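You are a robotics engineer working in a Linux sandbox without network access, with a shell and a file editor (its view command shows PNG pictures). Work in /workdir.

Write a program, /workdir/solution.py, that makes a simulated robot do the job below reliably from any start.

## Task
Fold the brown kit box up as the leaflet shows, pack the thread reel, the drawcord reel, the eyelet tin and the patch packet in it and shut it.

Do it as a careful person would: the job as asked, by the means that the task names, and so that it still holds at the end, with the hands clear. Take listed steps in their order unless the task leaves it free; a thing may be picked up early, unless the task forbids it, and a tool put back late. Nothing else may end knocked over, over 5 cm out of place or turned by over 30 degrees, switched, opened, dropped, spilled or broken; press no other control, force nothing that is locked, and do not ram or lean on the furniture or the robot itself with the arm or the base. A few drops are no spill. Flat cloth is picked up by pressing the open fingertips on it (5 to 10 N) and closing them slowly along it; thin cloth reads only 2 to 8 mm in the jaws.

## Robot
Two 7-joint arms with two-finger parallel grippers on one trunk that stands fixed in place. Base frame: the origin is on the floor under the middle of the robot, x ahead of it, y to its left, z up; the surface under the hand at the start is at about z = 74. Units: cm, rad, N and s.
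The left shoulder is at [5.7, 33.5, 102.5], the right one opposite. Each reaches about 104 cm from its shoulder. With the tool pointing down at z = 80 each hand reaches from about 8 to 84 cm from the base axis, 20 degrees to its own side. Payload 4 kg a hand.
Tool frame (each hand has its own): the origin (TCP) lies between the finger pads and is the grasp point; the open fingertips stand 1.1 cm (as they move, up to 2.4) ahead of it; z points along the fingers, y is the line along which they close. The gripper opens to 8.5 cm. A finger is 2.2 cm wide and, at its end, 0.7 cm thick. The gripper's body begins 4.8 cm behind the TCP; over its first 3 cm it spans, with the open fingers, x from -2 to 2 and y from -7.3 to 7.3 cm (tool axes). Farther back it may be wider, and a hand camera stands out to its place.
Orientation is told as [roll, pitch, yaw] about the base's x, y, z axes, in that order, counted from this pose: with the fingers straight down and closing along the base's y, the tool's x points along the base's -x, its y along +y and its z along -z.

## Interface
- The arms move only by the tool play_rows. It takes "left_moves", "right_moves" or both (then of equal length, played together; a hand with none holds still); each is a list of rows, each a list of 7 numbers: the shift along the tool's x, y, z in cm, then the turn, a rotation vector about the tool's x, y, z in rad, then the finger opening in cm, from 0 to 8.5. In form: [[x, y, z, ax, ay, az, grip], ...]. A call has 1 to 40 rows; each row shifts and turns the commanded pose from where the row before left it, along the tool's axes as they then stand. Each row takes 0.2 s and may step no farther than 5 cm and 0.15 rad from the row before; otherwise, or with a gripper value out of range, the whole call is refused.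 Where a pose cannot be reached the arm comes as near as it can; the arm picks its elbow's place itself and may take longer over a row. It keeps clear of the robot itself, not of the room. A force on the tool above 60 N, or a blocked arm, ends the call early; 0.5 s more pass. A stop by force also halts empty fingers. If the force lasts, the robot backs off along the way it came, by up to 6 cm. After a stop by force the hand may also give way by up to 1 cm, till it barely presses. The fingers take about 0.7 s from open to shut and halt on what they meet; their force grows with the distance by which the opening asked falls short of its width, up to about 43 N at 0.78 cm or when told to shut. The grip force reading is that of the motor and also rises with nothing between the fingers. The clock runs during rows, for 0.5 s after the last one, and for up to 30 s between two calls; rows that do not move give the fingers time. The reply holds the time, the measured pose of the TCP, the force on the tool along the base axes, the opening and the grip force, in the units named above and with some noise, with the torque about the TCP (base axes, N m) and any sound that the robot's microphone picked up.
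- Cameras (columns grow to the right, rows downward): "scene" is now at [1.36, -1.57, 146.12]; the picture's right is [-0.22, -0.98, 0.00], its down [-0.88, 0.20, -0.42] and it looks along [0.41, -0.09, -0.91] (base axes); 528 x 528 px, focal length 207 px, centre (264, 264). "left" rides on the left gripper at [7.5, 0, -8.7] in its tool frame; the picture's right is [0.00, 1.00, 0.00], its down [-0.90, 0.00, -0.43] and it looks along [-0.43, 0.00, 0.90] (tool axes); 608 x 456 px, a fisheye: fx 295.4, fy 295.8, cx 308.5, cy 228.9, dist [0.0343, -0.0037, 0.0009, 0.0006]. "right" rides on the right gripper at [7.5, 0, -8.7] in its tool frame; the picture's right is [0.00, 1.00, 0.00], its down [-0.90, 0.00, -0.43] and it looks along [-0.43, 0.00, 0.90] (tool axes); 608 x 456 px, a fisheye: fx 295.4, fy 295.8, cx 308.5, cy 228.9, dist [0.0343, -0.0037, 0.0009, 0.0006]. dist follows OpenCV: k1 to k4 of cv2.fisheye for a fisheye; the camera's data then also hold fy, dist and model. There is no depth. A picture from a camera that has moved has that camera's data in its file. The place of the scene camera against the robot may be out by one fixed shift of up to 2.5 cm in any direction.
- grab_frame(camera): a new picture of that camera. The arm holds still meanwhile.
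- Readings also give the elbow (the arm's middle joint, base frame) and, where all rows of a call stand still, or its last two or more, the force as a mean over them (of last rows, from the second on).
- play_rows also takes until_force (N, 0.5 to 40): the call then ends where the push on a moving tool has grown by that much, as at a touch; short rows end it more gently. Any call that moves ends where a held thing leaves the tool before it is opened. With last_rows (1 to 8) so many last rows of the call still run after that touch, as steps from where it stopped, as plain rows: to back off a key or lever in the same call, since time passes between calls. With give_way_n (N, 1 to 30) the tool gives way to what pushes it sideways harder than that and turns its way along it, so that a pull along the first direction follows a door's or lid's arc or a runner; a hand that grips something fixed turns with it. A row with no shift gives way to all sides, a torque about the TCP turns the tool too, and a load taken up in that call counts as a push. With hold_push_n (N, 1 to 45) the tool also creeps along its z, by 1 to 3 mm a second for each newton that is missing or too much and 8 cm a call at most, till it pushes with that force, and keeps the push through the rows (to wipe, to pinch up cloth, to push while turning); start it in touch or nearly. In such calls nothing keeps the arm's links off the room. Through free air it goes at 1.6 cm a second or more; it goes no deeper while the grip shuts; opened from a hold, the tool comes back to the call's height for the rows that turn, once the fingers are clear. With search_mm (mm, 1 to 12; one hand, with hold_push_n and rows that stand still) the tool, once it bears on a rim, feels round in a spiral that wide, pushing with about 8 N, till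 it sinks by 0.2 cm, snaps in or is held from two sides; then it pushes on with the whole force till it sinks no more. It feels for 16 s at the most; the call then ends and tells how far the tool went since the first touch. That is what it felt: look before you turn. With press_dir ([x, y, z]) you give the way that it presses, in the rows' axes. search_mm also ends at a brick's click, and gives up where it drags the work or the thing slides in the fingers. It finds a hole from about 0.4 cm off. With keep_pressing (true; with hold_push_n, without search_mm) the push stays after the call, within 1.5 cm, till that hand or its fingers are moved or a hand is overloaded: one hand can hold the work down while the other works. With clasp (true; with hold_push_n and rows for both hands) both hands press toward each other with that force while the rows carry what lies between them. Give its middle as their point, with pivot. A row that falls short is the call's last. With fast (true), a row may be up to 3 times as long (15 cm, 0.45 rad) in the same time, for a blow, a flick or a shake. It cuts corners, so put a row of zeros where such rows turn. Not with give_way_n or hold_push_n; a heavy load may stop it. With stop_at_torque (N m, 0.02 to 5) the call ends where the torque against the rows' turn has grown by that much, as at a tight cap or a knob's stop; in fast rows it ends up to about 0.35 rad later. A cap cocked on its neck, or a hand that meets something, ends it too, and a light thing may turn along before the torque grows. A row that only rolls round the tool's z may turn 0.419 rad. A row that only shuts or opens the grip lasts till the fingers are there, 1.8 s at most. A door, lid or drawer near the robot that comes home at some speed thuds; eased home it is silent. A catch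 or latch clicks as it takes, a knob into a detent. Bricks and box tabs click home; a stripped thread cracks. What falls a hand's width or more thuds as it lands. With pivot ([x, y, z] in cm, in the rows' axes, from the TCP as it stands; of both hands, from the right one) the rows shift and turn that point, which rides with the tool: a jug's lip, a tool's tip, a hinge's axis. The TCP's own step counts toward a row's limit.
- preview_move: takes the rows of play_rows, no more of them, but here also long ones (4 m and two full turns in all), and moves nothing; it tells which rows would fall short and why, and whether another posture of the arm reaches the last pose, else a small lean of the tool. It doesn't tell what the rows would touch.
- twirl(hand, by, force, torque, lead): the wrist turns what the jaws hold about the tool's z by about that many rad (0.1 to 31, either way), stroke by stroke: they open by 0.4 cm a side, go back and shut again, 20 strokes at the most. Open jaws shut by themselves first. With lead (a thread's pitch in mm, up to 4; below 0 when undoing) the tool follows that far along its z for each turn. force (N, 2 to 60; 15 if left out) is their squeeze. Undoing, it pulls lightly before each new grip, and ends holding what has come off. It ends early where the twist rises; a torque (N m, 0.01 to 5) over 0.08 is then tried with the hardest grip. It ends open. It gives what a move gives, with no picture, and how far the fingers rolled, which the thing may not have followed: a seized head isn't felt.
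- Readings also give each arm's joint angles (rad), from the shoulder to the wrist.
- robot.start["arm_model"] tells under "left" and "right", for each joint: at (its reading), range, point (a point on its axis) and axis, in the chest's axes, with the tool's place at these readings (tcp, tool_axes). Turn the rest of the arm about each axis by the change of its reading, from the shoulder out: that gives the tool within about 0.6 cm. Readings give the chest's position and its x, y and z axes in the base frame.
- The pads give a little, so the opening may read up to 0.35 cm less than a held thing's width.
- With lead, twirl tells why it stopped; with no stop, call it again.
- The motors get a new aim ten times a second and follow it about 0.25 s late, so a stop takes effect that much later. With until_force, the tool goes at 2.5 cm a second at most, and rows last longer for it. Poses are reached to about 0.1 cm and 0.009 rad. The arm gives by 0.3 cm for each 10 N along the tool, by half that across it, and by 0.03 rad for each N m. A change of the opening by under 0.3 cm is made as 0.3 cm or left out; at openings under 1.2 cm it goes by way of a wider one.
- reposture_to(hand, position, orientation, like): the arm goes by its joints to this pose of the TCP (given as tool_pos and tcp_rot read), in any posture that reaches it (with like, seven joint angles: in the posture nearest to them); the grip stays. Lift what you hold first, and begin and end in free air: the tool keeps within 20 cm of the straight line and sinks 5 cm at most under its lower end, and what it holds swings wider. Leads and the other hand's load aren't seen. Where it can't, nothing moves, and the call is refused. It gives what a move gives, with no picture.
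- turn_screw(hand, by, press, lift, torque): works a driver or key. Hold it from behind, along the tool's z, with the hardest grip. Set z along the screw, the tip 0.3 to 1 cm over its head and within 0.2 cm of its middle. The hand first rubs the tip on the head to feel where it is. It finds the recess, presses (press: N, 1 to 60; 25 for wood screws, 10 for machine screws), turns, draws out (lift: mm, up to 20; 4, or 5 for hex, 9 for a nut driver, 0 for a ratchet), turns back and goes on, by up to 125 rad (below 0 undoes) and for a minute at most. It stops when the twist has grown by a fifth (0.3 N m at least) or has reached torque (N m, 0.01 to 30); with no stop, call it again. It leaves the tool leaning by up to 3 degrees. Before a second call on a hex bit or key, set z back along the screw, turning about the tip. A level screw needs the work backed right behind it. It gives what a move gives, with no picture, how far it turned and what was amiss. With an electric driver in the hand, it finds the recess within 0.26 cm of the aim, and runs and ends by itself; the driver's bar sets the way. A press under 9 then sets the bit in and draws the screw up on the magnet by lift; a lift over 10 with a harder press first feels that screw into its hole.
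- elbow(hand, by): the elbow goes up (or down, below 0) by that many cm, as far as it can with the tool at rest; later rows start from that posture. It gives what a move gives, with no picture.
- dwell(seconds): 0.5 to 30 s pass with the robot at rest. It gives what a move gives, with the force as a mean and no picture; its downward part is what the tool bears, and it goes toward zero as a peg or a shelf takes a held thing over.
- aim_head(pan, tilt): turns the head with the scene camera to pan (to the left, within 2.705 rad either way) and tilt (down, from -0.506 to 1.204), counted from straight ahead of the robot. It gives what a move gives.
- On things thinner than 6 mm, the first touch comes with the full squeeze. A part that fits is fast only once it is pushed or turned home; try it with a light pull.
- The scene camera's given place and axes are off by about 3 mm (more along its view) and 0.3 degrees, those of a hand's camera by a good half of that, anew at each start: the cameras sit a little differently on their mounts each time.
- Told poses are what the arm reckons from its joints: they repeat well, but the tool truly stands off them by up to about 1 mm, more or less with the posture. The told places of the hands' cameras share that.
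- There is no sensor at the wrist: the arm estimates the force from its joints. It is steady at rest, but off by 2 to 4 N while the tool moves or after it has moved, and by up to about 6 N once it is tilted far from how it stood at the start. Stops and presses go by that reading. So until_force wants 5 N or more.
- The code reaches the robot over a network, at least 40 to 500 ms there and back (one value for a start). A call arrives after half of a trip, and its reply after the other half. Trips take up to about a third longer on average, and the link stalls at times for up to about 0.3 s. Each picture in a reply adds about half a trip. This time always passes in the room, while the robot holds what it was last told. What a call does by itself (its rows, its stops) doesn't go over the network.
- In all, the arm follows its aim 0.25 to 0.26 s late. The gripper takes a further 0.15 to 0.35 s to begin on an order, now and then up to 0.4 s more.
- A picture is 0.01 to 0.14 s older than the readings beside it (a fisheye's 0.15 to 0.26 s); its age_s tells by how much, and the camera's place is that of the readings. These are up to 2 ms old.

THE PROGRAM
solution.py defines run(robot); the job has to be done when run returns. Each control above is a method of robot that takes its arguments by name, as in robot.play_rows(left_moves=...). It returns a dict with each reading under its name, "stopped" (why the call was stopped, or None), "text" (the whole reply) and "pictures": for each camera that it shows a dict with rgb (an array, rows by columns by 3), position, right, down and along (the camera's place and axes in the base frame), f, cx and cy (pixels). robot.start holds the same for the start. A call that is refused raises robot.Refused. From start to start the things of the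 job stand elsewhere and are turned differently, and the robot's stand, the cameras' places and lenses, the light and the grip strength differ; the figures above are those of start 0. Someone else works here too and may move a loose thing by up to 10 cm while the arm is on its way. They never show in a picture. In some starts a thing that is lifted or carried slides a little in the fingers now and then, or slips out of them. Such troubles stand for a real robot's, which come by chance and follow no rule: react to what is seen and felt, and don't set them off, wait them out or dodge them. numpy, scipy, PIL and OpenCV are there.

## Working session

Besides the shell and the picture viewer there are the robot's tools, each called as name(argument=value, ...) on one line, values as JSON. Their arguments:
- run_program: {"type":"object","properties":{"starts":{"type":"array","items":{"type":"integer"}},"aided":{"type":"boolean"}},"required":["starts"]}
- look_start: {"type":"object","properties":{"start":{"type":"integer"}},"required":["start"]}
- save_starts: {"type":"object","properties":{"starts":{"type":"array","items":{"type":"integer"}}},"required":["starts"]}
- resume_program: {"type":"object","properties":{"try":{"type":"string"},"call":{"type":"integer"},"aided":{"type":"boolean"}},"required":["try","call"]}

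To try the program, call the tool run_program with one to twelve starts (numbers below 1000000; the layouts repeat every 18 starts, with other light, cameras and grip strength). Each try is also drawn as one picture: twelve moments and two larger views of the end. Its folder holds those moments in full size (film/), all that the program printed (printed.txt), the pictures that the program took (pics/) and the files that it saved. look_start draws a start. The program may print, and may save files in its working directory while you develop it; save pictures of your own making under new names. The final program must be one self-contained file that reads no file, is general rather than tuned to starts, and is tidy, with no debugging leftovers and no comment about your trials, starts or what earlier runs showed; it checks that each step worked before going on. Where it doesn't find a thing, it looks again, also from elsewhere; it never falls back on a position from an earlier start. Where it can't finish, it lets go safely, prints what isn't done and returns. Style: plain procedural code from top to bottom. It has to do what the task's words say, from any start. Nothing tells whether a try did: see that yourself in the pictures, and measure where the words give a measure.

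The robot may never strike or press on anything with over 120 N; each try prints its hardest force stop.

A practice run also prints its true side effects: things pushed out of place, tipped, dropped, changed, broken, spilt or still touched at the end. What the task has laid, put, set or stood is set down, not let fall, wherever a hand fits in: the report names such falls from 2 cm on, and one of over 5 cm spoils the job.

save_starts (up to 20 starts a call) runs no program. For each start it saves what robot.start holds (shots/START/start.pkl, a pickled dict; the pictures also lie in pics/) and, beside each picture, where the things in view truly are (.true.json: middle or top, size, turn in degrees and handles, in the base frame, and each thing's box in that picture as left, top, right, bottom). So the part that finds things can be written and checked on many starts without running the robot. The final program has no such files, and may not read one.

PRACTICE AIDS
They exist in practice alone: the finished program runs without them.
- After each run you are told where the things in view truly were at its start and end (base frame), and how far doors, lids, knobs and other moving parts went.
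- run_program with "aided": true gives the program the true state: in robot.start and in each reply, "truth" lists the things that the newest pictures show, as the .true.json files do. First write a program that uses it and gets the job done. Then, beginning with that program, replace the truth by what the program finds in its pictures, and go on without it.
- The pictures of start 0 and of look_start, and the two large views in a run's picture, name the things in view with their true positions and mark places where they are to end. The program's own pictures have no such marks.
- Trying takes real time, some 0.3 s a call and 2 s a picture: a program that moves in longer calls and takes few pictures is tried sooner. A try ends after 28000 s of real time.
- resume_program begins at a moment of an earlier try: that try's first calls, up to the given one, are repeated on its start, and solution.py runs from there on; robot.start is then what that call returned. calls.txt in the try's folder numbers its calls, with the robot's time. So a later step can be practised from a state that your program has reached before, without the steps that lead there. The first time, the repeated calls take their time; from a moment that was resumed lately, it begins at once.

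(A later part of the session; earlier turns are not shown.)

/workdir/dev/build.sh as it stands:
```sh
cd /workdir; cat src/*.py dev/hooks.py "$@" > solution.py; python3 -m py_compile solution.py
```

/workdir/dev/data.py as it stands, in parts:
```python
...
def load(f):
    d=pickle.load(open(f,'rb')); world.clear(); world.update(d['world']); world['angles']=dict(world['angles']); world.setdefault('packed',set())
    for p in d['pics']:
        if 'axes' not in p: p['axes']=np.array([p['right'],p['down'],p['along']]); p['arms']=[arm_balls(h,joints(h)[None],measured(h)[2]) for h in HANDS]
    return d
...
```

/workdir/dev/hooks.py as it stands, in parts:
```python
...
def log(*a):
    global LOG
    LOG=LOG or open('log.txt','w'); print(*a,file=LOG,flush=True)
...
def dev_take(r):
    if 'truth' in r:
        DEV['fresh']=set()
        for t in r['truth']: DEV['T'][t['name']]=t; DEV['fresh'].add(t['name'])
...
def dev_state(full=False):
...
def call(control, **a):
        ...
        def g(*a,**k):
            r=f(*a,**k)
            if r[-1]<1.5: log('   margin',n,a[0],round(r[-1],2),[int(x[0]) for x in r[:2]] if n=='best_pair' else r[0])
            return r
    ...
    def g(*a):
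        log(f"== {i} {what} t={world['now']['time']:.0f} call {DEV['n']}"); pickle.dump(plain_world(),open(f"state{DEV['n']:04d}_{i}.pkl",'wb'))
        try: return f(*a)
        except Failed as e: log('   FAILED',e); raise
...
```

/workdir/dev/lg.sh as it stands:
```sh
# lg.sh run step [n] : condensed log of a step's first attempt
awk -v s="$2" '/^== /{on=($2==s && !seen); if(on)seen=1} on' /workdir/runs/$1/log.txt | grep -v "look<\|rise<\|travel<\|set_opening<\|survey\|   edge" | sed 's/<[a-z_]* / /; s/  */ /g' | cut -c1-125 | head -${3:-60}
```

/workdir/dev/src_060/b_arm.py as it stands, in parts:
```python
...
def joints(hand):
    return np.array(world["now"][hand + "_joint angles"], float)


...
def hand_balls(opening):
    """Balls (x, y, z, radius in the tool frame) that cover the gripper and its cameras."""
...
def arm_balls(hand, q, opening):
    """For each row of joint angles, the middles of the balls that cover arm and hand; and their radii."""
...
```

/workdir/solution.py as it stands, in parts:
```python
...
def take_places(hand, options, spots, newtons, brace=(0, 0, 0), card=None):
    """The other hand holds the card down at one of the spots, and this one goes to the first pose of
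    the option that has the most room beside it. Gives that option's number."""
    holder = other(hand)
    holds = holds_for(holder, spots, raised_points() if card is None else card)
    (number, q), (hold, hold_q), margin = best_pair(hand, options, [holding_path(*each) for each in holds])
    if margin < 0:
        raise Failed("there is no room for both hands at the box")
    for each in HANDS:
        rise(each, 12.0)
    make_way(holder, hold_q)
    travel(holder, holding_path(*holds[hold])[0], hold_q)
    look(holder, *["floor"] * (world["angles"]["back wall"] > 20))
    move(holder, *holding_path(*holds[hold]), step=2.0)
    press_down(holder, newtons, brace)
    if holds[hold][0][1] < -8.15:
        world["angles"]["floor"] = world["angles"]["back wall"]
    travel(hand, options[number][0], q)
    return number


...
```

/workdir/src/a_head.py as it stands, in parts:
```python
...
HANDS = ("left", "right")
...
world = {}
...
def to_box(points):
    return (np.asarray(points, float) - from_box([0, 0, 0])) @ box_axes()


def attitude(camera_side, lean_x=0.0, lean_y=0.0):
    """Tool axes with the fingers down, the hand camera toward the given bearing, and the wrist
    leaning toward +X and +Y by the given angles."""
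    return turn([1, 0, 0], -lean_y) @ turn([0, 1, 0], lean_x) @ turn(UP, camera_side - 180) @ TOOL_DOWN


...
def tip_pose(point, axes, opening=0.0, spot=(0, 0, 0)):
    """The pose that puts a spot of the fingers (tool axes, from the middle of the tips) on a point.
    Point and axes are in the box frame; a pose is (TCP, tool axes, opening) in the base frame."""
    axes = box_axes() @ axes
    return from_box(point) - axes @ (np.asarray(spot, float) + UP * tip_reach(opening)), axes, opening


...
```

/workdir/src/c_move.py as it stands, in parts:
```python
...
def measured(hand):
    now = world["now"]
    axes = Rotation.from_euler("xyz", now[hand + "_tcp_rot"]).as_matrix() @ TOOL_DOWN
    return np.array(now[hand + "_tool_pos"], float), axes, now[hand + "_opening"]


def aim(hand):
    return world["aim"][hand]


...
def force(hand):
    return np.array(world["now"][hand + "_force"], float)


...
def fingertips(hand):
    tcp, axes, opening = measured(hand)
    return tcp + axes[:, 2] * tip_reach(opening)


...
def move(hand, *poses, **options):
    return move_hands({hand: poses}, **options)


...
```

```bash
cd /workdir && sed -i 's/look(holder, \*\["floor"\] \* (world\["angles"\]\["back wall"\] > 20))/look(holder, *["floor"] * bool(world["angles"]["back wall"] > 20))/' src/f_fold.py; for k in 4 8 3 11; do echo "--- $k"; grep -h "apparent\|   edge\|OFF\|NOT FOUND\|FAILED\|   place" runs/062_start$k/log.txt | sed 's/  */ /g; s/array//g' | cut -c1-170 | head -22; done
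```

```text
--- 4
 apparent [ 61.72 -14.5 74. ] [-0.04 0.44 0. ]
 apparent [ 61.81 -14.8 74. ] [0.05 0.14 0. ]
 apparent [ 64.81 -30.57 74.1 ] [0.11 0.09 0.1 ]
 apparent [ 64.75 -30.84 74.1 ] [ 0.04 -0.17 0.1 ]
 edge [49.8 -5.2 74. ] leaflet [ 86.4 -21.04 74. ] {'left': ([-0.2 , -0.04, -0.02]), 'right': ([-0.11, -0.03, -0.12])}
 place near side, right hand [ 63.27 -22.84 10.65] [-0.7] -> [ 58.77 -12.34 9. ] [1.5, 1.4, -0.7, 2.0, 6.2, -1.0, -1.6]
 place near side, right hand [ 59.13 -13.18 10.35] [0.9] -> [ 58.38 -11.68 12. ] [1.1, 1.5, -0.9, 2.0, 5.8, -0.0, -1.1]
 FAILED stopped in row 3 (right hand): the held thing left the tool; the commanded pose is now the measured one
 edge [49.8 -5.2 74. ] leaflet [ 86.4 -21.04 74. ] {'left': ([-0.2 , -0.04, -0.02]), 'right': ([-0.11, -0.03, -0.12])}
 place near side, right hand [ 59.61 -13.18 10.65] [0.4] -> [ 58.86 -13.18 6. ] [1.6, 1.6, -0.5, 1.3, 6.5, -1.4, -1.9]
 place far side, right hand [ 59.6 -13.4 10.8] [-1.3] -> [ 58.85 -14.9 -3. ] [1.8, 1.7, 0.3, -1.0, 7.8, -2.7, -1.4]
 place far side, right hand [ 59.27 -14.75 1.35] [-0.3] -> [ 58.52 -14.75 -3. ] [1.7, 1.4, 0.5, -0.5, 8.0, -2.2, -0.9]
 place far side, right hand [ 58.89 -14.77 -0.35] [0.1] -> [ 58.89 -14.77 -3. ] [1.7, 1.7, 0.3, -0.8, 7.8, -2.5, -1.2]
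 box [ 59.31 -14.97 -1.5 ] q0.29 Fs=87 err[ 0.29 0.09 -0.73] OFF {'Ffe': (-33, -12), 'Fbe': (-33, -12)}
 place front ears [ 59.31 -14.97 -1.5 ] [-1.] -> [ 58.56 -11.97 9. ] [1.3, 1.6, -0.7, 1.8, 6.2, -0.7, -1.3]
 box [ 59.1 -15.14 -0.8 ] q0.21 err[ 0.13 -0.12 -0.05] OFF {'Ffe': (-33, -12)}
 box [ 58.46 -12.24 9. ] q0.17 err[0.02 0.07 0.17] OFF {'Ffe': (-33, -12), 'Fbe': (-33, -12)}
 place front ears [ 58.46 -12.24 9. ] [2.1] -> [ 58.46 -12.24 9. ] [1.2, 1.7, -0.7, 2.1, 6.2, -0.4, -1.1]
 box [ 58.57 -12.23 8.5 ] q0.20 err[ 0.12 0.08 -0.41] OFF {'Ffe': (-33, -12), 'Fbe': (-33, -12)}
 box [ 58.44 -12.1 8.85] q0.21 err[-0.11 0.18 -0.05] OFF {'Ffe': (-33, -12), 'Fbe': (-33, -12)}
 box [ 58.63 -12.01 9.5 ] q0.35 Nfe=92 Ffe=91 Ns=90 Fs=81 err[-0.05 0.23 0.11] OFF {'Fbe': (-33, -12)}
 place back ears [ 58.63 -12.01 9.5 ] [6.1] -> [ 58.63 -10.51 12. ] [1.3, 1.2, -1.2, 0.8, 5.6, 0.2, -0.8]
--- 8
 apparent [56.22 -4.16 74. ] [-0.09 0.26 0. ]
 apparent [56.39 -4.24 74. ] [0.07 0.18 0. ]
 apparent [ 47.91 -17.88 74.6 ] [ 0.41 -0.11 0.6 ]
 apparent [ 47.23 -17.46 74.5 ] [-0.28 0.32 0.5 ]
 edge [29.7 -5.2 74. ] leaflet [ 68.78 -10.2 74. ] {'left': ([0.01, 0.08, 0.04]), 'right': ([-0.01, -0.12, -0.67])}
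 place near side, left hand [ 51.97 -10.92 -33.45] [7.1] -> [ 49.72 -13.92 0. ] [5.0, 5.0, 1.6, 5.0, 3.5, 2.4, 2.3]
 place far side, right hand [ 51.95 -10.53 -33.6 ] [3.] -> [ 49.7 -13.53 0. ] [5.0, 5.0, 1.7, 5.3, 3.6, 2.3, 2.6]
 box [ 52.25 -11.08 -34.25] q0.23 Fs=90 err[ 0.33 -0.07 -0.6 ] OFF {'Ffe': (0, -26), 'Fbe': (0, -26)}
 place front ears [ 52.25 -11.08 -34.25] [-1.2] -> [ 52.25 -11.08 -9. ] [7.4, 7.3, -0.2, 1.8, 2.9, 2.1, 2.4]
 box [ 51.96 -10.91 -33.4 ] q0.22 err[0.1 0.02 0.24] OFF {'Ffe': (0, -26)}
 box [ 51.83 -11.25 -20. ] q0.18 err[-0.02 0.11 0.14] OFF {'Ffe': (0, -26), 'Fbe': (0, -26)}
 place front ears [ 51.83 -11.25 -20. ] [0.6] -> [ 51.83 -11.25 -9. ] [7.7, 6.8, 0.2, 2.2, 3.3, 2.1, 2.4]
 box [ 51.9 -11.18 -19.65] q0.16 err[0.05 0.19 0.43] OFF {'Ffe': (0, -26), 'Fbe': (0, -26)}
 box [ 51.61 -11.29 -20.3 ] q0.35 err[-0.3 0.02 -0.49] OFF {'Ffe': (0, -26), 'Fbe': (0, -26)}
 box [ 51.84 -11.17 -19.5 ] q0.34 Nfe=91 Ffe=89 Ns=85 Fs=85 err[-0.21 0.1 0.02] OFF {'Fbe': (0, -26)}
 place back ears [ 51.84 -11.17 -19.5 ] [5.5] -> [ 51.84 -11.17 -9. ] [7.7, 6.8, 0.2, 2.2, 3.3, 2.0, 2.2]
 box [ 52.03 -10.92 -19.85] q0.20 err[ 0.02 0.37 -0.34] OFF {'Fbe': (0, -26)}
 box [ 52.08 -11.27 -19.65] q0.25 err[-0.05 0.09 -0. ] OFF {'Fbe': (0, -26)}
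 place front wall [ 52.12 -11.34 -19.8 ] [1.5] -> [ 52.12 -11.34 -9. ] [7.5, 7.1, -0.1, 1.9, 3.0, 2.2, 2.3]
 place lid [ 52.25 -11.22 -19.65] [-0.2] -> [ 52.25 -11.22 -9. ] [7.4, 7.3, -0.2, 1.8, 2.9, 2.1, 2.3]
 place lid [ 52.64 -11.54 -12.65] [2.] -> [ 52.64 -11.54 -12. ] [7.2, 7.6, -0.4, 0.9, 3.1, 1.7, 2.1]
--- 3
 apparent [ 39.52 -19.96 74.1 ] [0.43 0.51 0.1 ]
 apparent [ 39.18 -20.3 73.9 ] [ 0.09 0.16 -0.1 ]
 apparent [ 36.71 -36.05 74.5 ] [0.06 0.22 0.5 ]
 apparent [ 36.67 -36.27 74.5 ] [ 0.01 -0.01 0.5 ]
 edge [24.3 -5.2 74. ] leaflet [ 62.46 -17.4 74. ] {'left': ([-0.17, -0.16, -0.08]), 'right': ([-0.11, 0.21, -0.45])}
 place near side, left hand [ 37.94 -28.26 -8.85] [-0.7] -> [ 40.94 -22.26 0. ] [1.6, -2.3, 6.1, 6.0, 2.6, 2.1, 0.3]
 place near side, left hand [ 40.92 -23.02 -1. ] [1.7] -> [ 41.67 -21.52 0. ] [2.4, -1.6, 5.3, 5.5, 3.1, 2.5, 0.5]
 box [ 40.94 -22.56 -1.35] q0.29 Ns=-4 err[0.11 0.48 0.15] OFF {}
 place far side, right hand [ 40.88 -23.19 -1.55] [6.5] -> [ 42.38 -21.69 0. ] [3.1, -1.3, 4.6, 4.8, 3.4, 2.2, 0.6]
 place front ears [ 40.83 -23.39 -1.85] [5.6] -> [ 41.58 -21.89 0. ] [2.3, -1.9, 5.4, 5.6, 2.8, 2.4, 0.3]
 place back ears [ 40.92 -23.03 -1.5 ] [2.2] -> [ 42.42 -21.53 0. ] [3.1, -1.3, 4.5, 4.7, 3.4, 2.2, 0.6]
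 place front wall [ 40.87 -23.53 -2. ] [1.5] -> [ 41.62 -22.03 0. ] [2.3, -1.8, 5.4, 5.6, 3.0, 2.2, 0.4]
 FAILED stopped in row 9 (right hand): the force on the tool passed its limit at 60 N (the readings are from after the stop); the commanded pose is now the measured one
 box [ 41.09 -22.47 -1.65] q0.34 FW=45 err[0.2 0.06 0.13] OFF {'WT': (25, 3)}
 edge [24.3 -5.2 74. ] leaflet [ 62.46 -17.4 74. ] {'left': ([-0.17, -0.16, -0.08]), 'right': ([-0.11, 0.21, -0.45])}
 place front wall [ 41.09 -22.47 -1.65] [2.] -> [ 41.09 -22.47 0. ] [1.8, -2.5, 6.0, 6.1, 2.3, 2.1, 0.1]
 box [ 40.82 -22.37 -1.95] q0.29 err[-0.07 0.16 -0.17] OFF {'WT': (25, 3)}
 box [ 41.09 -22.28 -0.95] q0.27 err[0.14 0.18 0.72] OFF {'WT': (25, 3)}
 FAILED the inner wall's tabs did not click in
 box [ 41.26 -22.47 -1.3 ] q0.34 FW=5 err[ 0.2 0.03 -0.13] OFF {'FW': (5, 20), 'WT': (25, 2)}
 edge [24.3 -5.2 74. ] leaflet [ 62.46 -17.4 74. ] {'left': ([-0.17, -0.16, -0.08]), 'right': ([-0.11, 0.21, -0.45])}
 place front wall [ 41.26 -22.47 -1.3 ] [1.9] -> [ 41.26 -22.47 0. ] [2.0, -2.4, 5.9, 6.0, 2.4, 2.0, 0.2]
--- 11
 apparent [36.93 -9.14 74.1 ] [-0.19 0.61 0.1 ]
 apparent [36.93 -9.61 74.1 ] [-0.19 0.14 0.1 ]
 apparent [ 42.2 -24.87 74. ] [0.08 0.07 0. ]
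 apparent [ 41.95 -24.81 73.9 ] [-0.17 0.13 -0.1 ]
 edge [24.9 -5.2 74. ] leaflet [ 63.41 -13.84 74. ] {'left': ([-0.22, -0.02, -0.12]), 'right': ([ 0.09, -0.11, 0. ])}
 place near side, left hand [ 39.56 -17.25 18.35] [-0.6] -> [ 41.81 -17.25 9. ] [1.6, -1.1, 4.7, 9.2, 3.9, 4.8, 1.8]
 place near side, left hand [ 41.08 -17.37 11. ] [0.9] -> [ 41.83 -17.37 9. ] [1.6, -0.7, 4.7, 9.1, 4.4, 5.0, 2.2]
 place far side, right hand [ 41.04 -17.11 10.6 ] [5.4] -> [ 41.04 -17.11 9. ] [0.8, -1.1, 5.5, 9.9, 3.9, 5.5, 1.6]
 place front ears [ 41.31 -17.75 10.55] [10.] -> [ 41.31 -17.75 9. ] [1.1, -1.2, 5.2, 9.7, 3.9, 5.0, 1.8]
 place back ears [ 41.2 -17.67 11.2 ] [4.3] -> [ 41.2 -17.67 9. ] [1.0, -1.1, 5.3, 9.8, 4.0, 5.1, 1.9]
 place front wall [ 41.45 -17.97 10.75] [4.8] -> [ 41.45 -17.97 9. ] [1.3, -1.1, 5.1, 9.5, 4.1, 4.8, 2.1]
 place lid [ 41.38 -17.89 11.4 ] [2.1] -> [ 41.38 -17.89 9. ] [1.2, -1.1, 5.2, 9.6, 4.1, 4.9, 2.1]
```

```bash
cd /workdir && grep -n -B9 -A3 "FAILED stopped" runs/062_start4/log.txt | sed 's/  */ /g; s/<[a-z_]* / /' | cut -c1-135; grep -n "thing .*NOT\|FAILED survey\|tin=\|eyelet=\|thread=\|patch=\|drawcord=" runs/062_start4/log.txt | sed 's/  */ /g' | cut -c1-200 | head -24
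```

```text
67-#49 press_down l[ 3.1 -0.2 0.6] F[ 2 9 31]
68-#50 travel r[-11. -3.4 11.9] F[4 1 3]
69-#51 set_opening r[-11. -3.5 12.2] F[3 1 4] w4.99 g0
70-#52 look right
71- box [ 59.19 -13.08 10. ] q0.28 Ns=-4 err[-0.05 0.11 -0.12]
72-#53 scoop r[-11.1 -3. 0.9] F[4 0 1] w4.99 g0
73-#54 scoop r[-11.1 -3. -0. ] F[3 1 5] w4.99 g0
74-#55 scoop r[-10. -3.1 0. ] F[-14 -1 6] w5.19 g9
75-#56 scoop r[-9.9 -3.2 0.7] F[3 0 4] w4.99 g0 box=[ 59.5 -13.2 10.6] STOP stopped in row 3 (right hand): the held thing left the tool
76: FAILED stopped in row 3 (right hand): the held thing left the tool; the commanded pose is now the measured one
77-#57 rise l[ 3.1 0.1 19.7] F[0 2 0]
78-#58 set_opening r[-10. -3.1 0.9] F[2 1 5] w6.21 g0
79-#59 rise r[-10.1 -3.1 20.1] F[ 3 -1 2] w6.21 g0
--
396-#319 press_down l[ 2. -20. 1.] F[ 4 9 30]
397-#320 travel r[ -9.6 -22.7 11.9] F[3 1 3]
398-#321 set_opening r[ -9.6 -22.7 12.2] F[2 1 4] w4.99 g0
399-#322 look right
400- box [59.84 -4.55 -3.45] q0.29 Nw=2 err[ 0.16 -0.32 -0.65]
401-#323 scoop r[ -9.6 -22.9 0.9] F[3 1 2] w4.99 g0
402-#324 scoop r[ -9.6 -23. -0. ] F[2 2 4] w4.99 g0
403-#325 scoop r[ -8.8 -23. 0. ] F[-16 4 6] w5.19 g8
404-#326 scoop r[ -8.6 -23.1 0.5] F[0 1 1] w4.99 g0 Nw=1 tilt=40 STOP stopped in row 3 (right hand): the held thing left the tool; the 
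405: FAILED stopped in row 3 (right hand): the held thing left the tool; the commanded pose is now the measured one
406-#327 rise l[ 1.9 -19.7 19.9] F[2 2 1]
407-#328 set_opening r[ -8.6 -23.1 0.8] F[0 1 1] w6.21 g0
408-#329 rise r[ -8.8 -22.9 20.1] F[1 1 2] w6.21 g0
290:#230 slide_box<make_room l[10.7 20.8 0.2] F[-1 -3 11]r[14.2 -3.4 0.6] F[ 0 -1 8] Ffe=81 box=[66.1 3.9 16. ] patch=[74.9 8.1 75.1 0. ] thread=[55.7 22.4 75.6 0. ] drawcord=[71.8 19.7 75.2 0. ] eyel
303:#239 press_down<take_places r[ 0.3 -2.9 0.6] F[-12 -4 36] box=[66.3 4.1 16.1] drawcord=[72.1 19.8 75.2 0. ]
304:#240 press_down<take_places r[ 0.5 -2.8 0.6] F[-12 -5 40] patch=[75.3 8.3 75.1 0. ]
306:#242 travel<take_places l[-0.2 17. 11.9] F[1 0 1] box=[66.5 4.3 16.2] eyelet=[59. 23.8 75. 0. ]
307:#243 set_opening<travel l[-0.2 17.1 12.3] F[1 0 0] w5.05 g0 thread=[55.7 22.7 75.6 0. ]
310:#245 scoop<fold_front l[ 0.4 17.5 2. ] F[ 1 8 14] w5.25 g6 drawcord=[72.4 19.9 75.2 0. ] eyelet=[59.5 23.9 75. 0. ]
311:#246 scoop<fold_front l[-0. 17.1 0.1] F[4 0 1] w5.13 g1 thread=[55.4 22.6 75.6 0. ] eyelet=[58.8 23. 76. 8.6]
312:#247 scoop<fold_front l[ 0.3 15.4 0.5] F[ 2 7 12] w5.16 g4 eyelet=[58.5 27.4 76. 8.7]
313:#248 scoop<fold_front l[ 0. 14.7 1.8] F[ 0 1 -2] w5.05 g0 eyelet=[56. 36.9 76. 8.7]
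327:#262 fold_front<g l[0.1 4.5 3.6] F[-1 -1 4] Fs=84 Nfe=90 Ffe=90 FW=90 WT=13 IW=118 patch=[75.6 8.4 75.1 0. ]
424: thing eyelet tin s0.40 NOT FOUND
433: thing eyelet tin s0.41 NOT FOUND
442: thing eyelet tin s0.41 NOT FOUND
451: thing eyelet tin s0.41 NOT FOUND
452: FAILED survey the box or the things could not be found
465: thing eyelet tin s0.40 NOT FOUND
474: thing eyelet tin s0.40 NOT FOUND
483: thing eyelet tin s0.40 NOT FOUND
492: thing eyelet tin s0.40 NOT FOUND
493: FAILED survey the box or the things could not be found
506: thing eyelet tin s0.40 NOT FOUND
515: thing eyelet tin s0.40 NOT FOUND
524: thing eyelet tin s0.41 NOT FOUND
533: thing eyelet tin s0.41 NOT FOUND
```

```bash
cd /workdir && sh dev/lg.sh 062_start3 4 34
```

```text
== 4 fold and lock the front wall t=398 call 134
 place front wall [ 40.87 -23.53 -2. ] [1.5] -> [ 41.62 -22.03 0. ] [2.3, -1.8, 5.4, 5.6, 3.0, 2.2, 0.4]
 margin best_pair left 0.55 [0, 7]
 box [ 40.87 -23.5 -2.3 ] q0.31 err[ 0.04 0.1 -0.16]
#138 take_places r[ 0. -2.9 1.3] F[-1 1 0]
#139 press_down r[-0.1 -3. 0.7] F[-5 1 21]
#140 press_down r[-0. -2.9 0.6] F[-8 -4 35]
#141 press_down r[-0. -2.9 0.6] F[-9 -8 41]
 box [ 41.12 -23.37 -1.95] q0.28 err[0.22 0.16 0.1 ]
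#145 scoop l[-0. 17.1 0.9] F[-1 1 1] w5.00 g0
#146 scoop l[ 0. 17. 0.3] F[-1 2 5] w5.03 g1
#147 scoop l[ 0.1 16. 0.2] F[-2 15 8] w5.41 g8
#148 scoop l[ 0.1 15.7 1.8] F[-1 14 1] w5.37 g7 WT=8 IW=9
#149 scoop l[ 0.1 12.8 4.9] F[-3 8 11] w5.27 g6 WT=6 IW=64
#150 scoop l[ 0. 19.7 6. ] F[-1 0 -1] w5.03 g0 WT=1 IW=30
#152 fold_front l[-0. 19.9 1.3] F[-1 0 0]
#153 press_down r[-0.1 -3. 0.6] F[-5 3 37]
#154 press_down r[-0.2 -3. 0.6] F[-6 8 36]
#155 fold_front l[0. 4.6 3.4] F[0 0 5] Ns=89 Fs=89 Nfe=89 Ffe=89 FW=86 WT=13 IW=123
#156 fold_front l[-0.1 5.2 2.6] F[-1 -1 1] FW=88 WT=9 IW=131 box=[ 40.9 -22.7 -1.8] STOP stopped in row 9 (right hand): the f
 FAILED stopped in row 9 (right hand): the force on the tool passed its limit at 60 N (the readings are from after the stop);
 box [ 41.09 -22.47 -1.65] q0.34 FW=45 err[0.2 0.06 0.13] OFF {'WT': (25, 3)}
 thing patch packet s1.57 [46.48 8.16] err[-0.12 -0.24]
 thing thread reel s1.83 [39.64 9.84] err[0.14 0.04]
 thing drawcord reel s1.78 [42.28 17.04] err[0.18 0.04]
 thing eyelet tin s1.11 [35.44 16.56] err[0.34 0.06]
```

```bash
cd /workdir && grep -n "   place\|^== \|slide_box<make_room.*box=" runs/062_start4/log.txt | sed -n '16,40p' | sed 's/  */ /g; s/#.*box=/ box=/' | cut -c1-130; grep -n "^156\|^155\|^154" runs/062_start3/calls.txt | cut -c1-200; grep "#156\|#157\|#158" runs/062_start3/log.txt | cut -c1-100;  ls runs/062_start3/film
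```

```text
215: place front ears [ 58.46 -12.24 9. ] [2.1] -> [ 58.46 -12.24 9. ] [1.2, 1.7, -0.7, 2.1, 6.2, -0.4, -1.1]
241:== 3 fold the back ears in t=531 call 189
242: place back ears [ 58.63 -12.01 9.5 ] [6.1] -> [ 58.63 -10.51 12. ] [1.3, 1.2, -1.2, 0.8, 5.6, 0.2, -0.8]
274:== 4 fold and lock the front wall t=613 call 217
275: place front wall [ 58.84 -12.55 8.5 ] [-1.] -> [66.34 5.45 15. ] [1.3, 0.9, -10.4, -0.2, -3.1, 0.8, -8.1]
290: box=[66.1 3.9 16. ] patch=[74.9 8.1 75.1 0. ] thread=[55.7 22.4 75.6 0. ] drawcord=[71.8 19.7 75.2 0. ] eyelet=[58.9 23.5 75.
295: place front wall [66.02 4.01 16.35] [0.8] -> [63.77 10.01 0. ] [-1.7, -1.0, -9.0, 0.6, -0.4, 1.8, -2.6]
343:== 5 raise the back wall t=775 call 277
344: place lid [66.51 4.36 16.35] [-8.4] -> [59.01 -4.64 -3. ] [1.6, 1.9, -1.6, -3.8, 6.5, -0.4, 1.7]
358: box=[59.6 -4.2 -2.6]
363: place lid [59.56 -4.24 -2.85] [1.1] -> [58.81 -4.24 -3. ] [1.8, 1.7, -1.5, -3.5, 6.7, -0.8, 1.9]
384:== 6 fold the near wing t=864 call 309
154:154 439.5 s play_rows
155:155 446.1 s play_rows
156:156 448.4 s play_rows
#156 fold_front<g l[-0.1  5.2  2.6] F[-1 -1  1] FW=88 WT=9 IW=131 box=[ 40.9 -22.7  -1.8] STOP stopp
#157 rise<let_go l[-0.   5.3 20. ] F[-1 -1 -1] Nfe=87 Ffe=87 FW=48 IW=73 box=[ 40.9 -22.5  -1.8]
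#158 rise<let_go r[-0.1 -3.  19.9] F[-1  3  0] WT=3
00_0s.png
01_68s.png
02_109s.png
03_156s.png
04_199s.png
05_254s.png
06_317s.png
07_398s.png
08_522s.png
09_698s.png
10_865s.png
11_1063s.png
```

```bash
cd /workdir && ls runs/062_start3/look014* && python - <<'E'
import pickle,base64,zlib,glob
w=pickle.load(open(glob.glob('runs/062_start3/look0144_*.pkl')[0],'rb'))['world']; w['now']={}
b=base64.b64encode(zlib.compress(pickle.dumps(w))).decode()
open('/tmp/exp.py','w').write(f'''
import base64,zlib
def run(robot):
    world.update(pickle.loads(zlib.decompress(base64.b64decode("{b}")))); world['robot']=robot; world['now']=robot.start; dev_take(robot.start)
    world['aim']={{h:(*measured(h)[:2],0.0) for h in HANDS}}
    a=aim('left'); g=tip_pose([0,5.6,2.3],attitude(0)); r=Rotation.from_matrix(a[1].T@g[1]).as_rotvec()
    def gap():
        A=arm_balls('left',joints('left')[None],0.); B=arm_balls('right',joints('right')[None],0.); D=np.linalg.norm(A[0][0][:,None]-B[0][0],axis=2)-A[1][:,None]-B[1]; return round(D.min(),1),[int(x) for x in np.unravel_index(D.argmin(),D.shape)],len(hand_balls(0.))
    print(np.degrees(r),force('right'),gap(),to_box(measured('right')[0]+measured('right')[1][:,0])-to_box(measured('right')[0]),measured('right')[1][:,2])
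    for s in np.linspace(0,1,7)[1:]:
        try: move('left',(a[0]+s*(g[0]-a[0]),a[1]@Rotation.from_rotvec(s*r).as_matrix(),0.0),step=0.3,rest=2)
        except Failed as e: print(e); break
        print(round(s,2),to_box(fingertips('left')),force('left').round(),to_box(fingertips('right')),force('right').round(),gap())
    call('grab_frame',camera='scene')
''')
E
sh dev/build.sh /tmp/exp.py
```

```text
runs/062_start3/look0144_box.pkl
```

resume_program(try="062_start3", call=155, aided=true)

```text
start 3: the program ran to its end; ended at 453 s after 7 calls; force stops 0; side effects: kit box is still touched; kit box inner is still touched; picture: runs/063_start3/film.png
truly, at the start (base frame, cm): brown kit box middle [37.9, -28.4, 74.1], turned 171.0 degrees; thread reel middle [39.5, 9.8, 75.6], turned 71.0 degrees; brown kit box inside top [37.9, -28.5, 74.3], turned 171.0 degrees; drawcord reel middle [42.1, 17.0, 75.2], turned 73.0 degrees; eyelet tin middle [35.1, 16.5, 75.0], turned -100.0 degrees; patch packet middle [46.6, 8.4, 75.1], turned -51.0 degrees; red long-sleeved top middle [64.1, 34.3, 76.4], its own corners (two of the hem, then the upper outer ends) [[65.4, 43.9, 74.5], [72.9, 25.7, 74.3], [66.5, 30.0, 74.8], [58.6, 33.8, 74.3]], the middle of its top edge [70.7, 36.7, 74.1], 20% lying open; brown kit box left side middle [48.0, -29.9, 74.1], turned to -0.0 degrees (shut 90.0, open 0.0); brown kit box left front ear middle [49.6, -19.3, 74.1], turned to -0.0 degrees (shut 90.0, open 0.0); brown kit box front wall middle [39.5, -17.8, 74.1], turned to -0.0 degrees (shut 90.0, open 0.0); brown kit box left back ear middle [46.3, -40.5, 74.1], turned to 0.0 degrees (shut 90.0, open 0.0); brown kit box wall top middle [40.0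, -14.9, 74.1], turned to -0.0 degrees (shut 90.0, open 0.0); brown kit box back wall middle [36.2, -39.0, 74.1], turned to -0.0 degrees (shut 90.0, open 0.0); brown kit box inner wall middle [40.4, -12.1, 74.1], turned to 0.0 degrees (shut 90.0, open 0.0); leaflet middle [72.0, -15.2, 87.3], turned -80.0 degrees; brown kit box right side middle [27.8, -26.8, 74.1], turned to -0.0 degrees (shut 90.0, open 0.0)
truly, at the end (base frame, cm): brown kit box middle [41.0, -23.5, 74.1], turned 178.0 degrees; thread reel middle [39.5, 9.8, 75.6], turned 71.0 degrees; brown kit box inside top [41.0, -23.7, 74.3], turned 178.0 degrees; drawcord reel middle [42.1, 17.0, 75.2], turned 73.0 degrees; eyelet tin middle [35.1, 16.5, 75.0], turned -100.0 degrees; patch packet middle [46.6, 8.4, 75.1], turned -51.0 degrees; brown kit box inner wall middle [41.2, -16.7, 77.6], turned to 138.0 degrees (shut 90.0, open 0.0); brown kit box wall top middle [41.2, -15.5, 79.6], turned to 14.9 degrees (shut 90.0, open 0.0); brown kit box front wall middle [41.2, -15.4, 76.7], turned to 90.5 degrees (shut 90.0, open 0.0); brown kit box left front ear middle [45.9, -15.8, 76.7], turned to 89.9 degrees (shut 90.0, open 0.0); brown kit box right front ear middle [36.5, -15.6, 76.7], turned to 89.9 degrees (shut 90.0, open 0.0); brown kit box right back ear middle [35.9, -31.1, 76.7], turned to 91.7 degrees (shut 90.0, open 0.0); brown kit box left back ear middle [45.5, -31.6, 76.7], turned to 87.0 degrees (shut 90.0, open 0.0); brown kit box back wall middle [40.6, -34.2, 74.1], turned to 0.0 degrees (shut 90.0, open 0.0); brown kit box right side middle [33.3, -23.3, 76.7], turned to 89.8 degrees (shut 90.0, open 0.0); brown kit box left side middle [48.6, -23.8, 76.7], turned to 89.8 degrees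 (shut 90.0, open 0.0)
truly, parts that move: brown kit box left side turns from 90 (shut) to 0 (open) degrees: -0 at the start, -0 to 157.7 on the way, 89.8 at the end; brown kit box left front ear turns from 90 (shut) to 0 (open) degrees: -0 at the start, -68.1 to 148.6 on the way, 89.9 at the end; brown kit box front wall turns from 90 (shut) to 0 (open) degrees: -0 at the start, -0.1 to 90.5 on the way, 90.5 at the end; brown kit box left back ear turns from 90 (shut) to 0 (open) degrees: 0 at the start, -68 to 150.8 on the way, 87 at the end; brown kit box wall top turns from 90 (shut) to 0 (open) degrees: -0 at the start, -0 to 14.9 on the way, 14.9 at the end; brown kit box back wall turns from 90 (shut) to 0 (open) degrees: -0 at the start, -0 to -0 on the way, 0 at the end; brown kit box inner wall turns from 90 (shut) to 0 (open) degrees: 0 at the start, 0 to 138.7 on the way, 138 at the end; brown kit box right side turns from 90 (shut) to 0 (open) degrees: -0 at the start, -0 to 157.9 on the way, 89.8 at the end
[ 9.63 -0.13  0.19] [-4.8  6.3 36.2] (np.float64(1.3), [13, 3], 19) [ 0.01 -0.9  -0.43] [ 0.02  0.43 -0.9 ]
0.17 [0.24 4.75 3.32] [-0. -3.  6.] [ 0.11 -2.91  0.65] [-5.  6. 36.] (np.float64(1.1), [13, 3], 19)
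0.33 [0.23 4.84 3.05] [ 0. -4.  5.] [ 0.11 -2.9   0.65] [-5.  6. 36.] (np.float64(0.9), [13, 3], 19)
0.5 [0.23 4.96 2.8 ] [ 2. -5.  3.] [ 0.11 -2.9   0.65] [-5.  6. 36.] (np.float64(1.0), [13, 3], 19)
0.67 [0.19 5.15 2.62] [ 2. -6.  4.] [ 0.11 -2.9   0.65] [-5.  6. 36.] (np.float64(1.0), [13, 3], 19)
0.83 [0.16 5.17 2.52] [ 2. -6.  4.] [ 0.11 -2.9   0.65] [-5.  6. 36.] (np.float64(0.9), [13, 3], 19)
1.0 [0.17 5.26 2.48] [ 3. -6.  6.] [ 0.1  -2.9   0.65] [-5.  6. 36.] (np.float64(0.7), [13, 3], 19)
```

```bash
cd /workdir && python - <<'E'
s=open('/tmp/exp.py').read()
i=s.index("    print(np.degrees(r)")
s=s[:i]+'''    move('left',g,step=0.3)
    for y in (5.9,6.15,6.4,6.65,6.9):
        try: move('left',tip_pose([0,y,2.25],attitude(0)),step=0.3)
        except Failed as e: print(e); break
        print(y,to_box(fingertips('left')),force('left').round(),to_box(fingertips('right')),force('right').round(),gap(),dev_state())
'''
open('/tmp/exp.py','w').write(s)
E
sh dev/build.sh /tmp/exp.py; grep -h "fold_front<g" runs/06[12]*/log.txt | grep "FW=\|WT=" | grep -v "l\[.* 19" | sed 's/  */ /g' | cut -c1-140 | head -24
```

```text
#138 fold_front<g l[-0. 4.7 3.3] F[ 1 -1 4] Fs=89 Nfe=90 Ffe=89 FW=87 WT=12 IW=125
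#139 fold_front<g l[-0.1 5.4 2.5] F[ 1 -20 -1] Fs=90 FW=91 WT=18 IW=138
#140 fold_front<g l[-0. 4.6 3.3] F[ 0 -3 6] Fs=89 Ffe=89 FW=86 WT=12 IW=124
#141 fold_front<g l[-0.1 5.4 2.5] F[ 4 -21 0] Nfe=90 FW=91 WT=18 IW=138
#247 fold_front<g l[-0. 4.6 3.5] F[1 0 4] Ns=89 Nfe=89 FW=85 WT=12 IW=121
#248 fold_front<g l[-0.1 5.1 3.1] F[ 6 -21 4] FW=88 WT=8 IW=132
#283 fold_front<g l[-0. 6.1 2.2] F[ 6 -11 -4] WT=84
#145 fold_front<g l[0. 4.6 3.4] F[-1 -2 5] Ns=90 Fs=91 Nfe=89 Ffe=89 FW=85 WT=11 IW=122
#146 fold_front<g l[-0. 5.5 2.5] F[ 0 -21 -1] Nfe=90 FW=91 WT=18 IW=138
#157 fold_front<g l[-0. 4.6 3.4] F[ 0 -3 4] Fs=89 Nfe=89 Ffe=89 FW=87 WT=12 IW=125
#158 fold_front<g l[-0.1 5.4 2.6] F[ 0 -20 -2] FW=91 WT=18 IW=137 box=[ 41.5 -17.9 11.6]
#169 fold_front<g l[-0. 6. 2.1] F[-2 -3 -3] WT=92 IW=88
#155 fold_front<g l[0. 4.6 3.4] F[0 0 5] Ns=89 Fs=89 Nfe=89 Ffe=89 FW=86 WT=13 IW=123
#156 fold_front<g l[-0.1 5.2 2.6] F[-1 -1 1] FW=88 WT=9 IW=131 box=[ 40.9 -22.7 -1.8] STOP stopped in row 9 (right hand): the force on the t
#182 fold_front<g l[0. 4.9 3.1] F[ 0 1 -1] FW=42
#183 fold_front<g l[0. 6.9 2.2] F[ 0 -1 0] Nfe=85 FW=37 IW=68
#232 fold_front<g l[-0.4 4.3 2.4] F[0 0 0] FW=20 WT=2 IW=76
#258 fold_front<g l[-0. 4.9 3.1] F[0 0 0] FW=23
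#308 fold_front<g l[-0.2 4.5 2.3] F[-1 0 0] FW=19 WT=2 IW=76
#334 fold_front<g l[0. 4.9 3.1] F[-1 -1 0] FW=23
#384 fold_front<g l[-0.4 4.3 2.5] F[0 0 0] FW=20 WT=2 IW=75
#262 fold_front<g l[0.1 4.5 3.6] F[-1 -1 4] Fs=84 Nfe=90 Ffe=90 FW=90 WT=13 IW=118 patch=[75.6 8.4 75.1 0. ]
#263 fold_front<g l[0. 5.3 2.7] F[ 4 -15 2] Fs=86 WT=28 IW=122 box=[66.6 4.6 16.5]
#158 fold_front<g l[0. 4.5 3.3] F[-1 -2 3] Ffe=89 FW=86 WT=16 IW=120
```

resume_program(try="062_start3", call=155, aided=true)

```text
start 3: the program ran to its end; ended at 452 s after 6 calls; force stops 1, the hardest at 60 N; side effects: kit box is still touched; kit box inner is still touched; picture: runs/064_start3/film.png
truly, at the start (base frame, cm): brown kit box middle [37.9, -28.4, 74.1], turned 171.0 degrees; thread reel middle [39.5, 9.8, 75.6], turned 71.0 degrees; brown kit box inside top [37.9, -28.5, 74.3], turned 171.0 degrees; drawcord reel middle [42.1, 17.0, 75.2], turned 73.0 degrees; eyelet tin middle [35.1, 16.5, 75.0], turned -100.0 degrees; patch packet middle [46.6, 8.4, 75.1], turned -51.0 degrees; red long-sleeved top middle [64.1, 34.3, 76.4], its own corners (two of the hem, then the upper outer ends) [[65.4, 43.9, 74.5], [72.9, 25.7, 74.3], [66.5, 30.0, 74.8], [58.6, 33.8, 74.3]], the middle of its top edge [70.7, 36.7, 74.1], 20% lying open; brown kit box left side middle [48.0, -29.9, 74.1], turned to -0.0 degrees (shut 90.0, open 0.0); brown kit box left front ear middle [49.6, -19.3, 74.1], turned to -0.0 degrees (shut 90.0, open 0.0); brown kit box front wall middle [39.5, -17.8, 74.1], turned to -0.0 degrees (shut 90.0, open 0.0); brown kit box left back ear middle [46.3, -40.5, 74.1], turned to 0.0 degrees (shut 90.0, open 0.0); brown kit box wall top middle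 [40.0, -14.9, 74.1], turned to -0.0 degrees (shut 90.0, open 0.0); brown kit box back wall middle [36.2, -39.0, 74.1], turned to -0.0 degrees (shut 90.0, open 0.0); brown kit box inner wall middle [40.4, -12.1, 74.1], turned to 0.0 degrees (shut 90.0, open 0.0); leaflet middle [72.0, -15.2, 87.3], turned -80.0 degrees; brown kit box right side middle [27.8, -26.8, 74.1], turned to -0.0 degrees (shut 90.0, open 0.0)
truly, at the end (base frame, cm): brown kit box middle [40.9, -22.7, 74.1], turned 178.0 degrees; thread reel middle [39.5, 9.8, 75.6], turned 71.0 degrees; brown kit box inside top [40.9, -22.8, 74.3], turned 178.0 degrees; drawcord reel middle [42.1, 17.0, 75.2], turned 73.0 degrees; eyelet tin middle [35.1, 16.5, 75.0], turned -100.0 degrees; patch packet middle [46.6, 8.4, 75.1], turned -51.0 degrees; brown kit box inner wall middle [41.1, -16.1, 77.9], turned to 129.9 degrees (shut 90.0, open 0.0); brown kit box wall top middle [41.1, -14.4, 79.6], turned to 12.9 degrees (shut 90.0, open 0.0); brown kit box front wall middle [41.1, -14.4, 76.7], turned to 88.3 degrees (shut 90.0, open 0.0); brown kit box right back ear middle [35.9, -30.3, 76.7], turned to 91.5 degrees (shut 90.0, open 0.0); brown kit box left back ear middle [45.5, -30.8, 76.7], turned to 86.8 degrees (shut 90.0, open 0.0); brown kit box left front ear middle [45.8, -15.0, 76.7], turned to 89.5 degrees (shut 90.0, open 0.0); brown kit box right front ear middle [36.4, -14.7, 76.7], turned to 89.5 degrees (shut 90.0, open 0.0); brown kit box back wall middle [40.6, -33.4, 74.2], turned to 0.0 degrees (shut 90.0, open 0.0); brown kit box left side middle [48.5, -22.9, 76.7], turned to 90.2 degrees (shut 90.0, open 0.0); brown kit box right side middle [33.3, -22.5, 76.7], turned to 90.2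 degrees (shut 90.0, open 0.0)
truly, parts that move: brown kit box left side turns from 90 (shut) to 0 (open) degrees: -0 at the start, -0 to 90.2 on the way, 90.2 at the end; brown kit box left front ear turns from 90 (shut) to 0 (open) degrees: -0 at the start, -0 to 90 on the way, 89.5 at the end; brown kit box front wall turns from 90 (shut) to 0 (open) degrees: -0 at the start, -0 to 90.6 on the way, 88.3 at the end; brown kit box left back ear turns from 90 (shut) to 0 (open) degrees: 0 at the start, 0 to 87 on the way, 86.8 at the end; brown kit box wall top turns from 90 (shut) to 0 (open) degrees: -0 at the start, -0 to 20.7 on the way, 12.9 at the end; brown kit box back wall turns from 90 (shut) to 0 (open) degrees: -0 at the start, -0 to -0 on the way, 0 at the end; brown kit box inner wall turns from 90 (shut) to 0 (open) degrees: 0 at the start, 0 to 138.2 on the way, 129.9 at the end; brown kit box right side turns from 90 (shut) to 0 (open) degrees: -0 at the start, -0 to 90.2 on the way, 90.2 at the end
5.9 [0.18 5.31 2.43] [  4. -12.   3.] [ 0.11 -2.9   0.65] [-5.  7. 36.] (np.float64(0.9), [13, 3], 19) 
6.15 [0.15 5.36 2.39] [  5. -14.   2.] [ 0.1  -2.89  0.65] [-5.  7. 37.] (np.float64(0.9), [13, 3], 19) 
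6.4 [0.14 5.4  2.37] [  5. -18.   1.] [ 0.1  -2.88  0.65] [-5.  7. 37.] (np.float64(1.0), [13, 3], 19) 
6.65 [0.06 5.52 2.4 ] [  4. -20.  -1.] [ 0.1  -2.82  0.65] [-5.  8. 36.] (np.float64(1.1), [13, 3], 19) 
stopped in row 1 (right hand): the force on the tool passed its limit at 60 N (the readings are from after the stop); the commanded pose is now the measured one
```

```bash
cd /workdir && ls runs/063_start3/pics runs/064_start3/film; cat runs/064_start3/log.txt | tail -3 | cut -c1-200; python - <<'E'
from PIL import Image
im=Image.open('/workdir/runs/064_start3/film.png'); print(im.size)
w,h=im.size; im.crop((0,int(h*0.55),w,h)).resize((1100,int(1100*0.45*h/w))).save('/workdir/pics/m.png')
E
```

```text
runs/063_start3/pics:
194_scene.json
194_scene.png

runs/064_start3/film:
00_440s.png
01_440s.png
02_440s.png
03_440s.png
04_440s.png
05_440s.png
06_452s.png
07_452s.png
08_452s.png
09_452s.png
10_452s.png
11_452s.png
#4  l[0.1 5.4 2.4] F[  6 -17   1] WT=20
#5  l[0.1 5.5 2.4] F[  5 -20  -1] WT=21
#6  l[0.  5.5 2.5] F[0 0 1] FW=88 WT=13 IW=130 box=[ 40.9 -22.7  -1.5] STOP stopped in row 1 (right hand): the force on the tool passed its limit at 60 N (the readings are from after the stop); the co
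(1280, 1000)
```

View /workdir/pics/m.png

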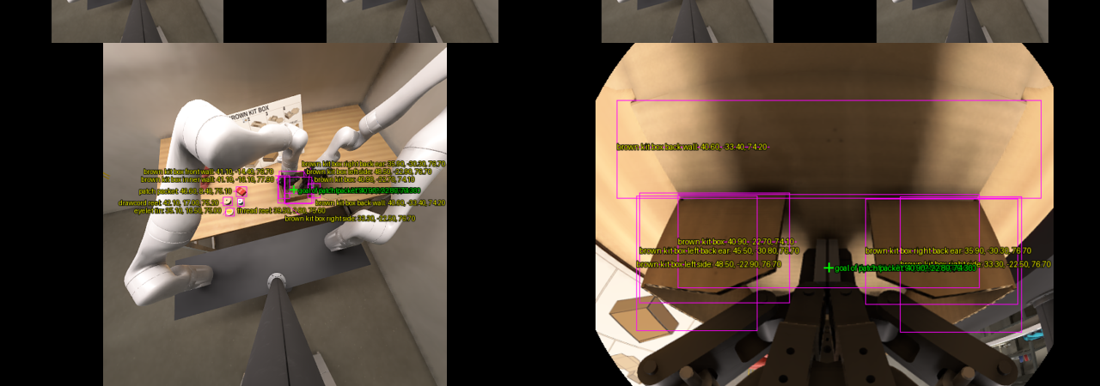

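```bash
cd /workdir && for r in 062_start11 062_start8; do grep "press_wall_top\|press_down<fold_front\|press_down<press_wall" runs/$r/log.txt | sed 's/  */ /g; s/press_wall_top<fold_front//' | cut -c1-100; echo; done
```

```text
#155 press_down<fold_front r[ 0.1 -2.9 0.6] F[-4 0 38]
#156 press_down<fold_front r[ 0.1 -2.9 0.6] F[-2 8 38]
#159  l[-0.1 5.5 2.5] F[ -1 -15 6] Fs=90 WT=24 IW=136
#160  l[-0.1 5.7 2.2] F[ -2 -12 10] WT=39 IW=130
#161  l[-0.1 6. 1.8] F[ 1 -16 8] WT=54 IW=123
#162  l[-0.1 6.1 1.7] F[ 2 -19 10] WT=58 IW=121
#163  l[-0.1 6.2 1.6] F[ -1 -17 16] WT=60 IW=120
#164  l[-0.1 6.2 1.5] F[ -1 -18 19] WT=61 IW=118
#165  l[-0.1 6.2 1.5] F[ 0 -17 22] WT=65 IW=115
#166  l[-0.1 6.2 1.3] F[ -1 -17 25] FW=90 WT=80 IW=100 <<click, click>>
#167  l[-0.1 6.2 1.2] F[ -1 -11 30] WT=87 IW=93
#168  l[-0.1 6.2 1.1] F[-2 -5 35] WT=95 IW=85

#156 press_down<fold_front r[ 0.2 -2.9 0.7] F[-5 2 34]
#157 press_down<fold_front r[ 0.2 -3. 0.7] F[-5 6 37]
#160  l[-0.1 5.4 2.1] F[ 0 -11 5] WT=25 IW=135
#161  l[-0.1 5.7 1.9] F[ -2 -12 8] Fs=91 WT=39 IW=130
#162  l[-0. 5.9 1.6] F[ 2 -16 8] WT=50 IW=125
#163  l[-0. 6.1 1.5] F[ -2 -17 12] WT=55 IW=123
#164  l[-0. 6.2 1.5] F[ 0 -17 14] WT=57 IW=121
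#165  l[-0. 6.2 1.5] F[ -1 -18 18] WT=59 IW=120
#166  l[0. 6.3 1.4] F[ -2 -17 22] WT=62 IW=117
#167  l[-0. 6.3 1.3] F[ -2 -18 26] WT=69 IW=111
#168  l[-0. 6.3 1.3] F[ -1 -17 29] WT=71 IW=109
#169  l[0. 6.3 1.2] F[ 1 -18 31] FW=90 WT=84 IW=96 <<click, click>>
#170  l[0. 6.3 1. ] F[ -4 -12 34] WT=95 IW=85
#171  l[0. 6.3 1. ] F[ 0 -9 37]
```

```bash
cd /workdir && python - <<'E'
import re,glob
for f in sorted(glob.glob('runs/059*/log.txt')+glob.glob('runs/06[012]*/log.txt')):
    L=open(f).read().split('\n'); out=[]; i=0; step=''
    while i<len(L):
        if L[i].startswith('=='): step=L[i].split()[1]
        if ' scoop<' in L[i]:
            j=i
            while j<len(L) and ' scoop<' in L[j]: j+=1
            S=L[i:j]
            if len(S)>=4:
                g=lambda l:[float(x) for x in re.search(r'F\[([^\]]*)\]',l).group(1).split()]
                z=float(re.search(r'[lr]\[([^\]]*)\]',S[2]).group(1).split()[2]); a,b=g(S[2]),g(S[3]); k=0 if step in '0167' else 1
                out.append(f"{step}:{abs(a[k]):.0f}/{a[2]:.0f}z{z}"+('' if abs(b[k])>6 else '**'))
            i=j
        else: i+=1
    print(f[5:-8],' '.join(out))
E
```

```text
059_start1 0:13/8z0.2 1:14/0z0.3 4:14/4z0.2 6:12/15z0.2 7:17/0z0.4 8:17/4z0.3
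059_start2 0:11/8z0.2 1:16/0z0.4 4:15/10z0.2 6:15/13z0.2 7:17/1z0.4 8:16/1z0.2
059_start4 0:14/11z0.2 1:18/1z0.4 4:19/9z0.2 6:15/11z0.2
059_start6 0:14/6z0.3 1:12/0z0.4 4:16/9z0.2
060_start13 0:13/4z-0.1** 0:14/3z-0.1** 0:13/3z-0.0** 0:15/4z-0.1**
060_start2 0:12/7z0.2 1:15/0z0.3 4:17/8z0.2
060_start4 0:16/10z-0.1** 0:16/9z-0.1** 0:18/10z-0.1** 0:17/6z-0.1**
060_start5 0:14/6z0.2 1:13/-2z0.3 4:17/11z0.2
060_start6 0:13/5z0.3 1:13/0z0.4 4:16/7z0.2
060_start8 0:19/9z0.2 1:13/1z0.2 4:15/6z0.2
061_start13 0:13/2z0.2 1:14/0z0.3 4:16/9z0.2 6:17/9z0.2 7:16/1z0.4 8:15/2z0.2
061_start2 0:15/6z0.2 1:16/0z0.4 4:17/8z0.2 6:16/13z0.2 7:17/1z0.4 8:17/1z0.2
061_start4 0:15/6z0.1 1:18/1z0.4 4:20/6z0.2
061_start5 0:15/7z0.2 1:13/0z0.3 4:17/10z0.2 6:16/9z0.2 7:15/1z0.4 8:14/1z0.3
062_start11 0:12/4z0.3 1:14/-1z0.3 4:15/8z0.2 6:16/10z0.2
062_start3 0:13/5z0.3 1:12/0z0.3 4:15/8z0.2
062_start4 0:14/6z0.0** 0:11/9z0.1 1:18/3z0.4 4:7/12z0.5** 4:20/5z0.2 6:16/6z0.0**
062_start8 0:17/8z0.2 1:13/1z0.2 4:13/2z0.2
```

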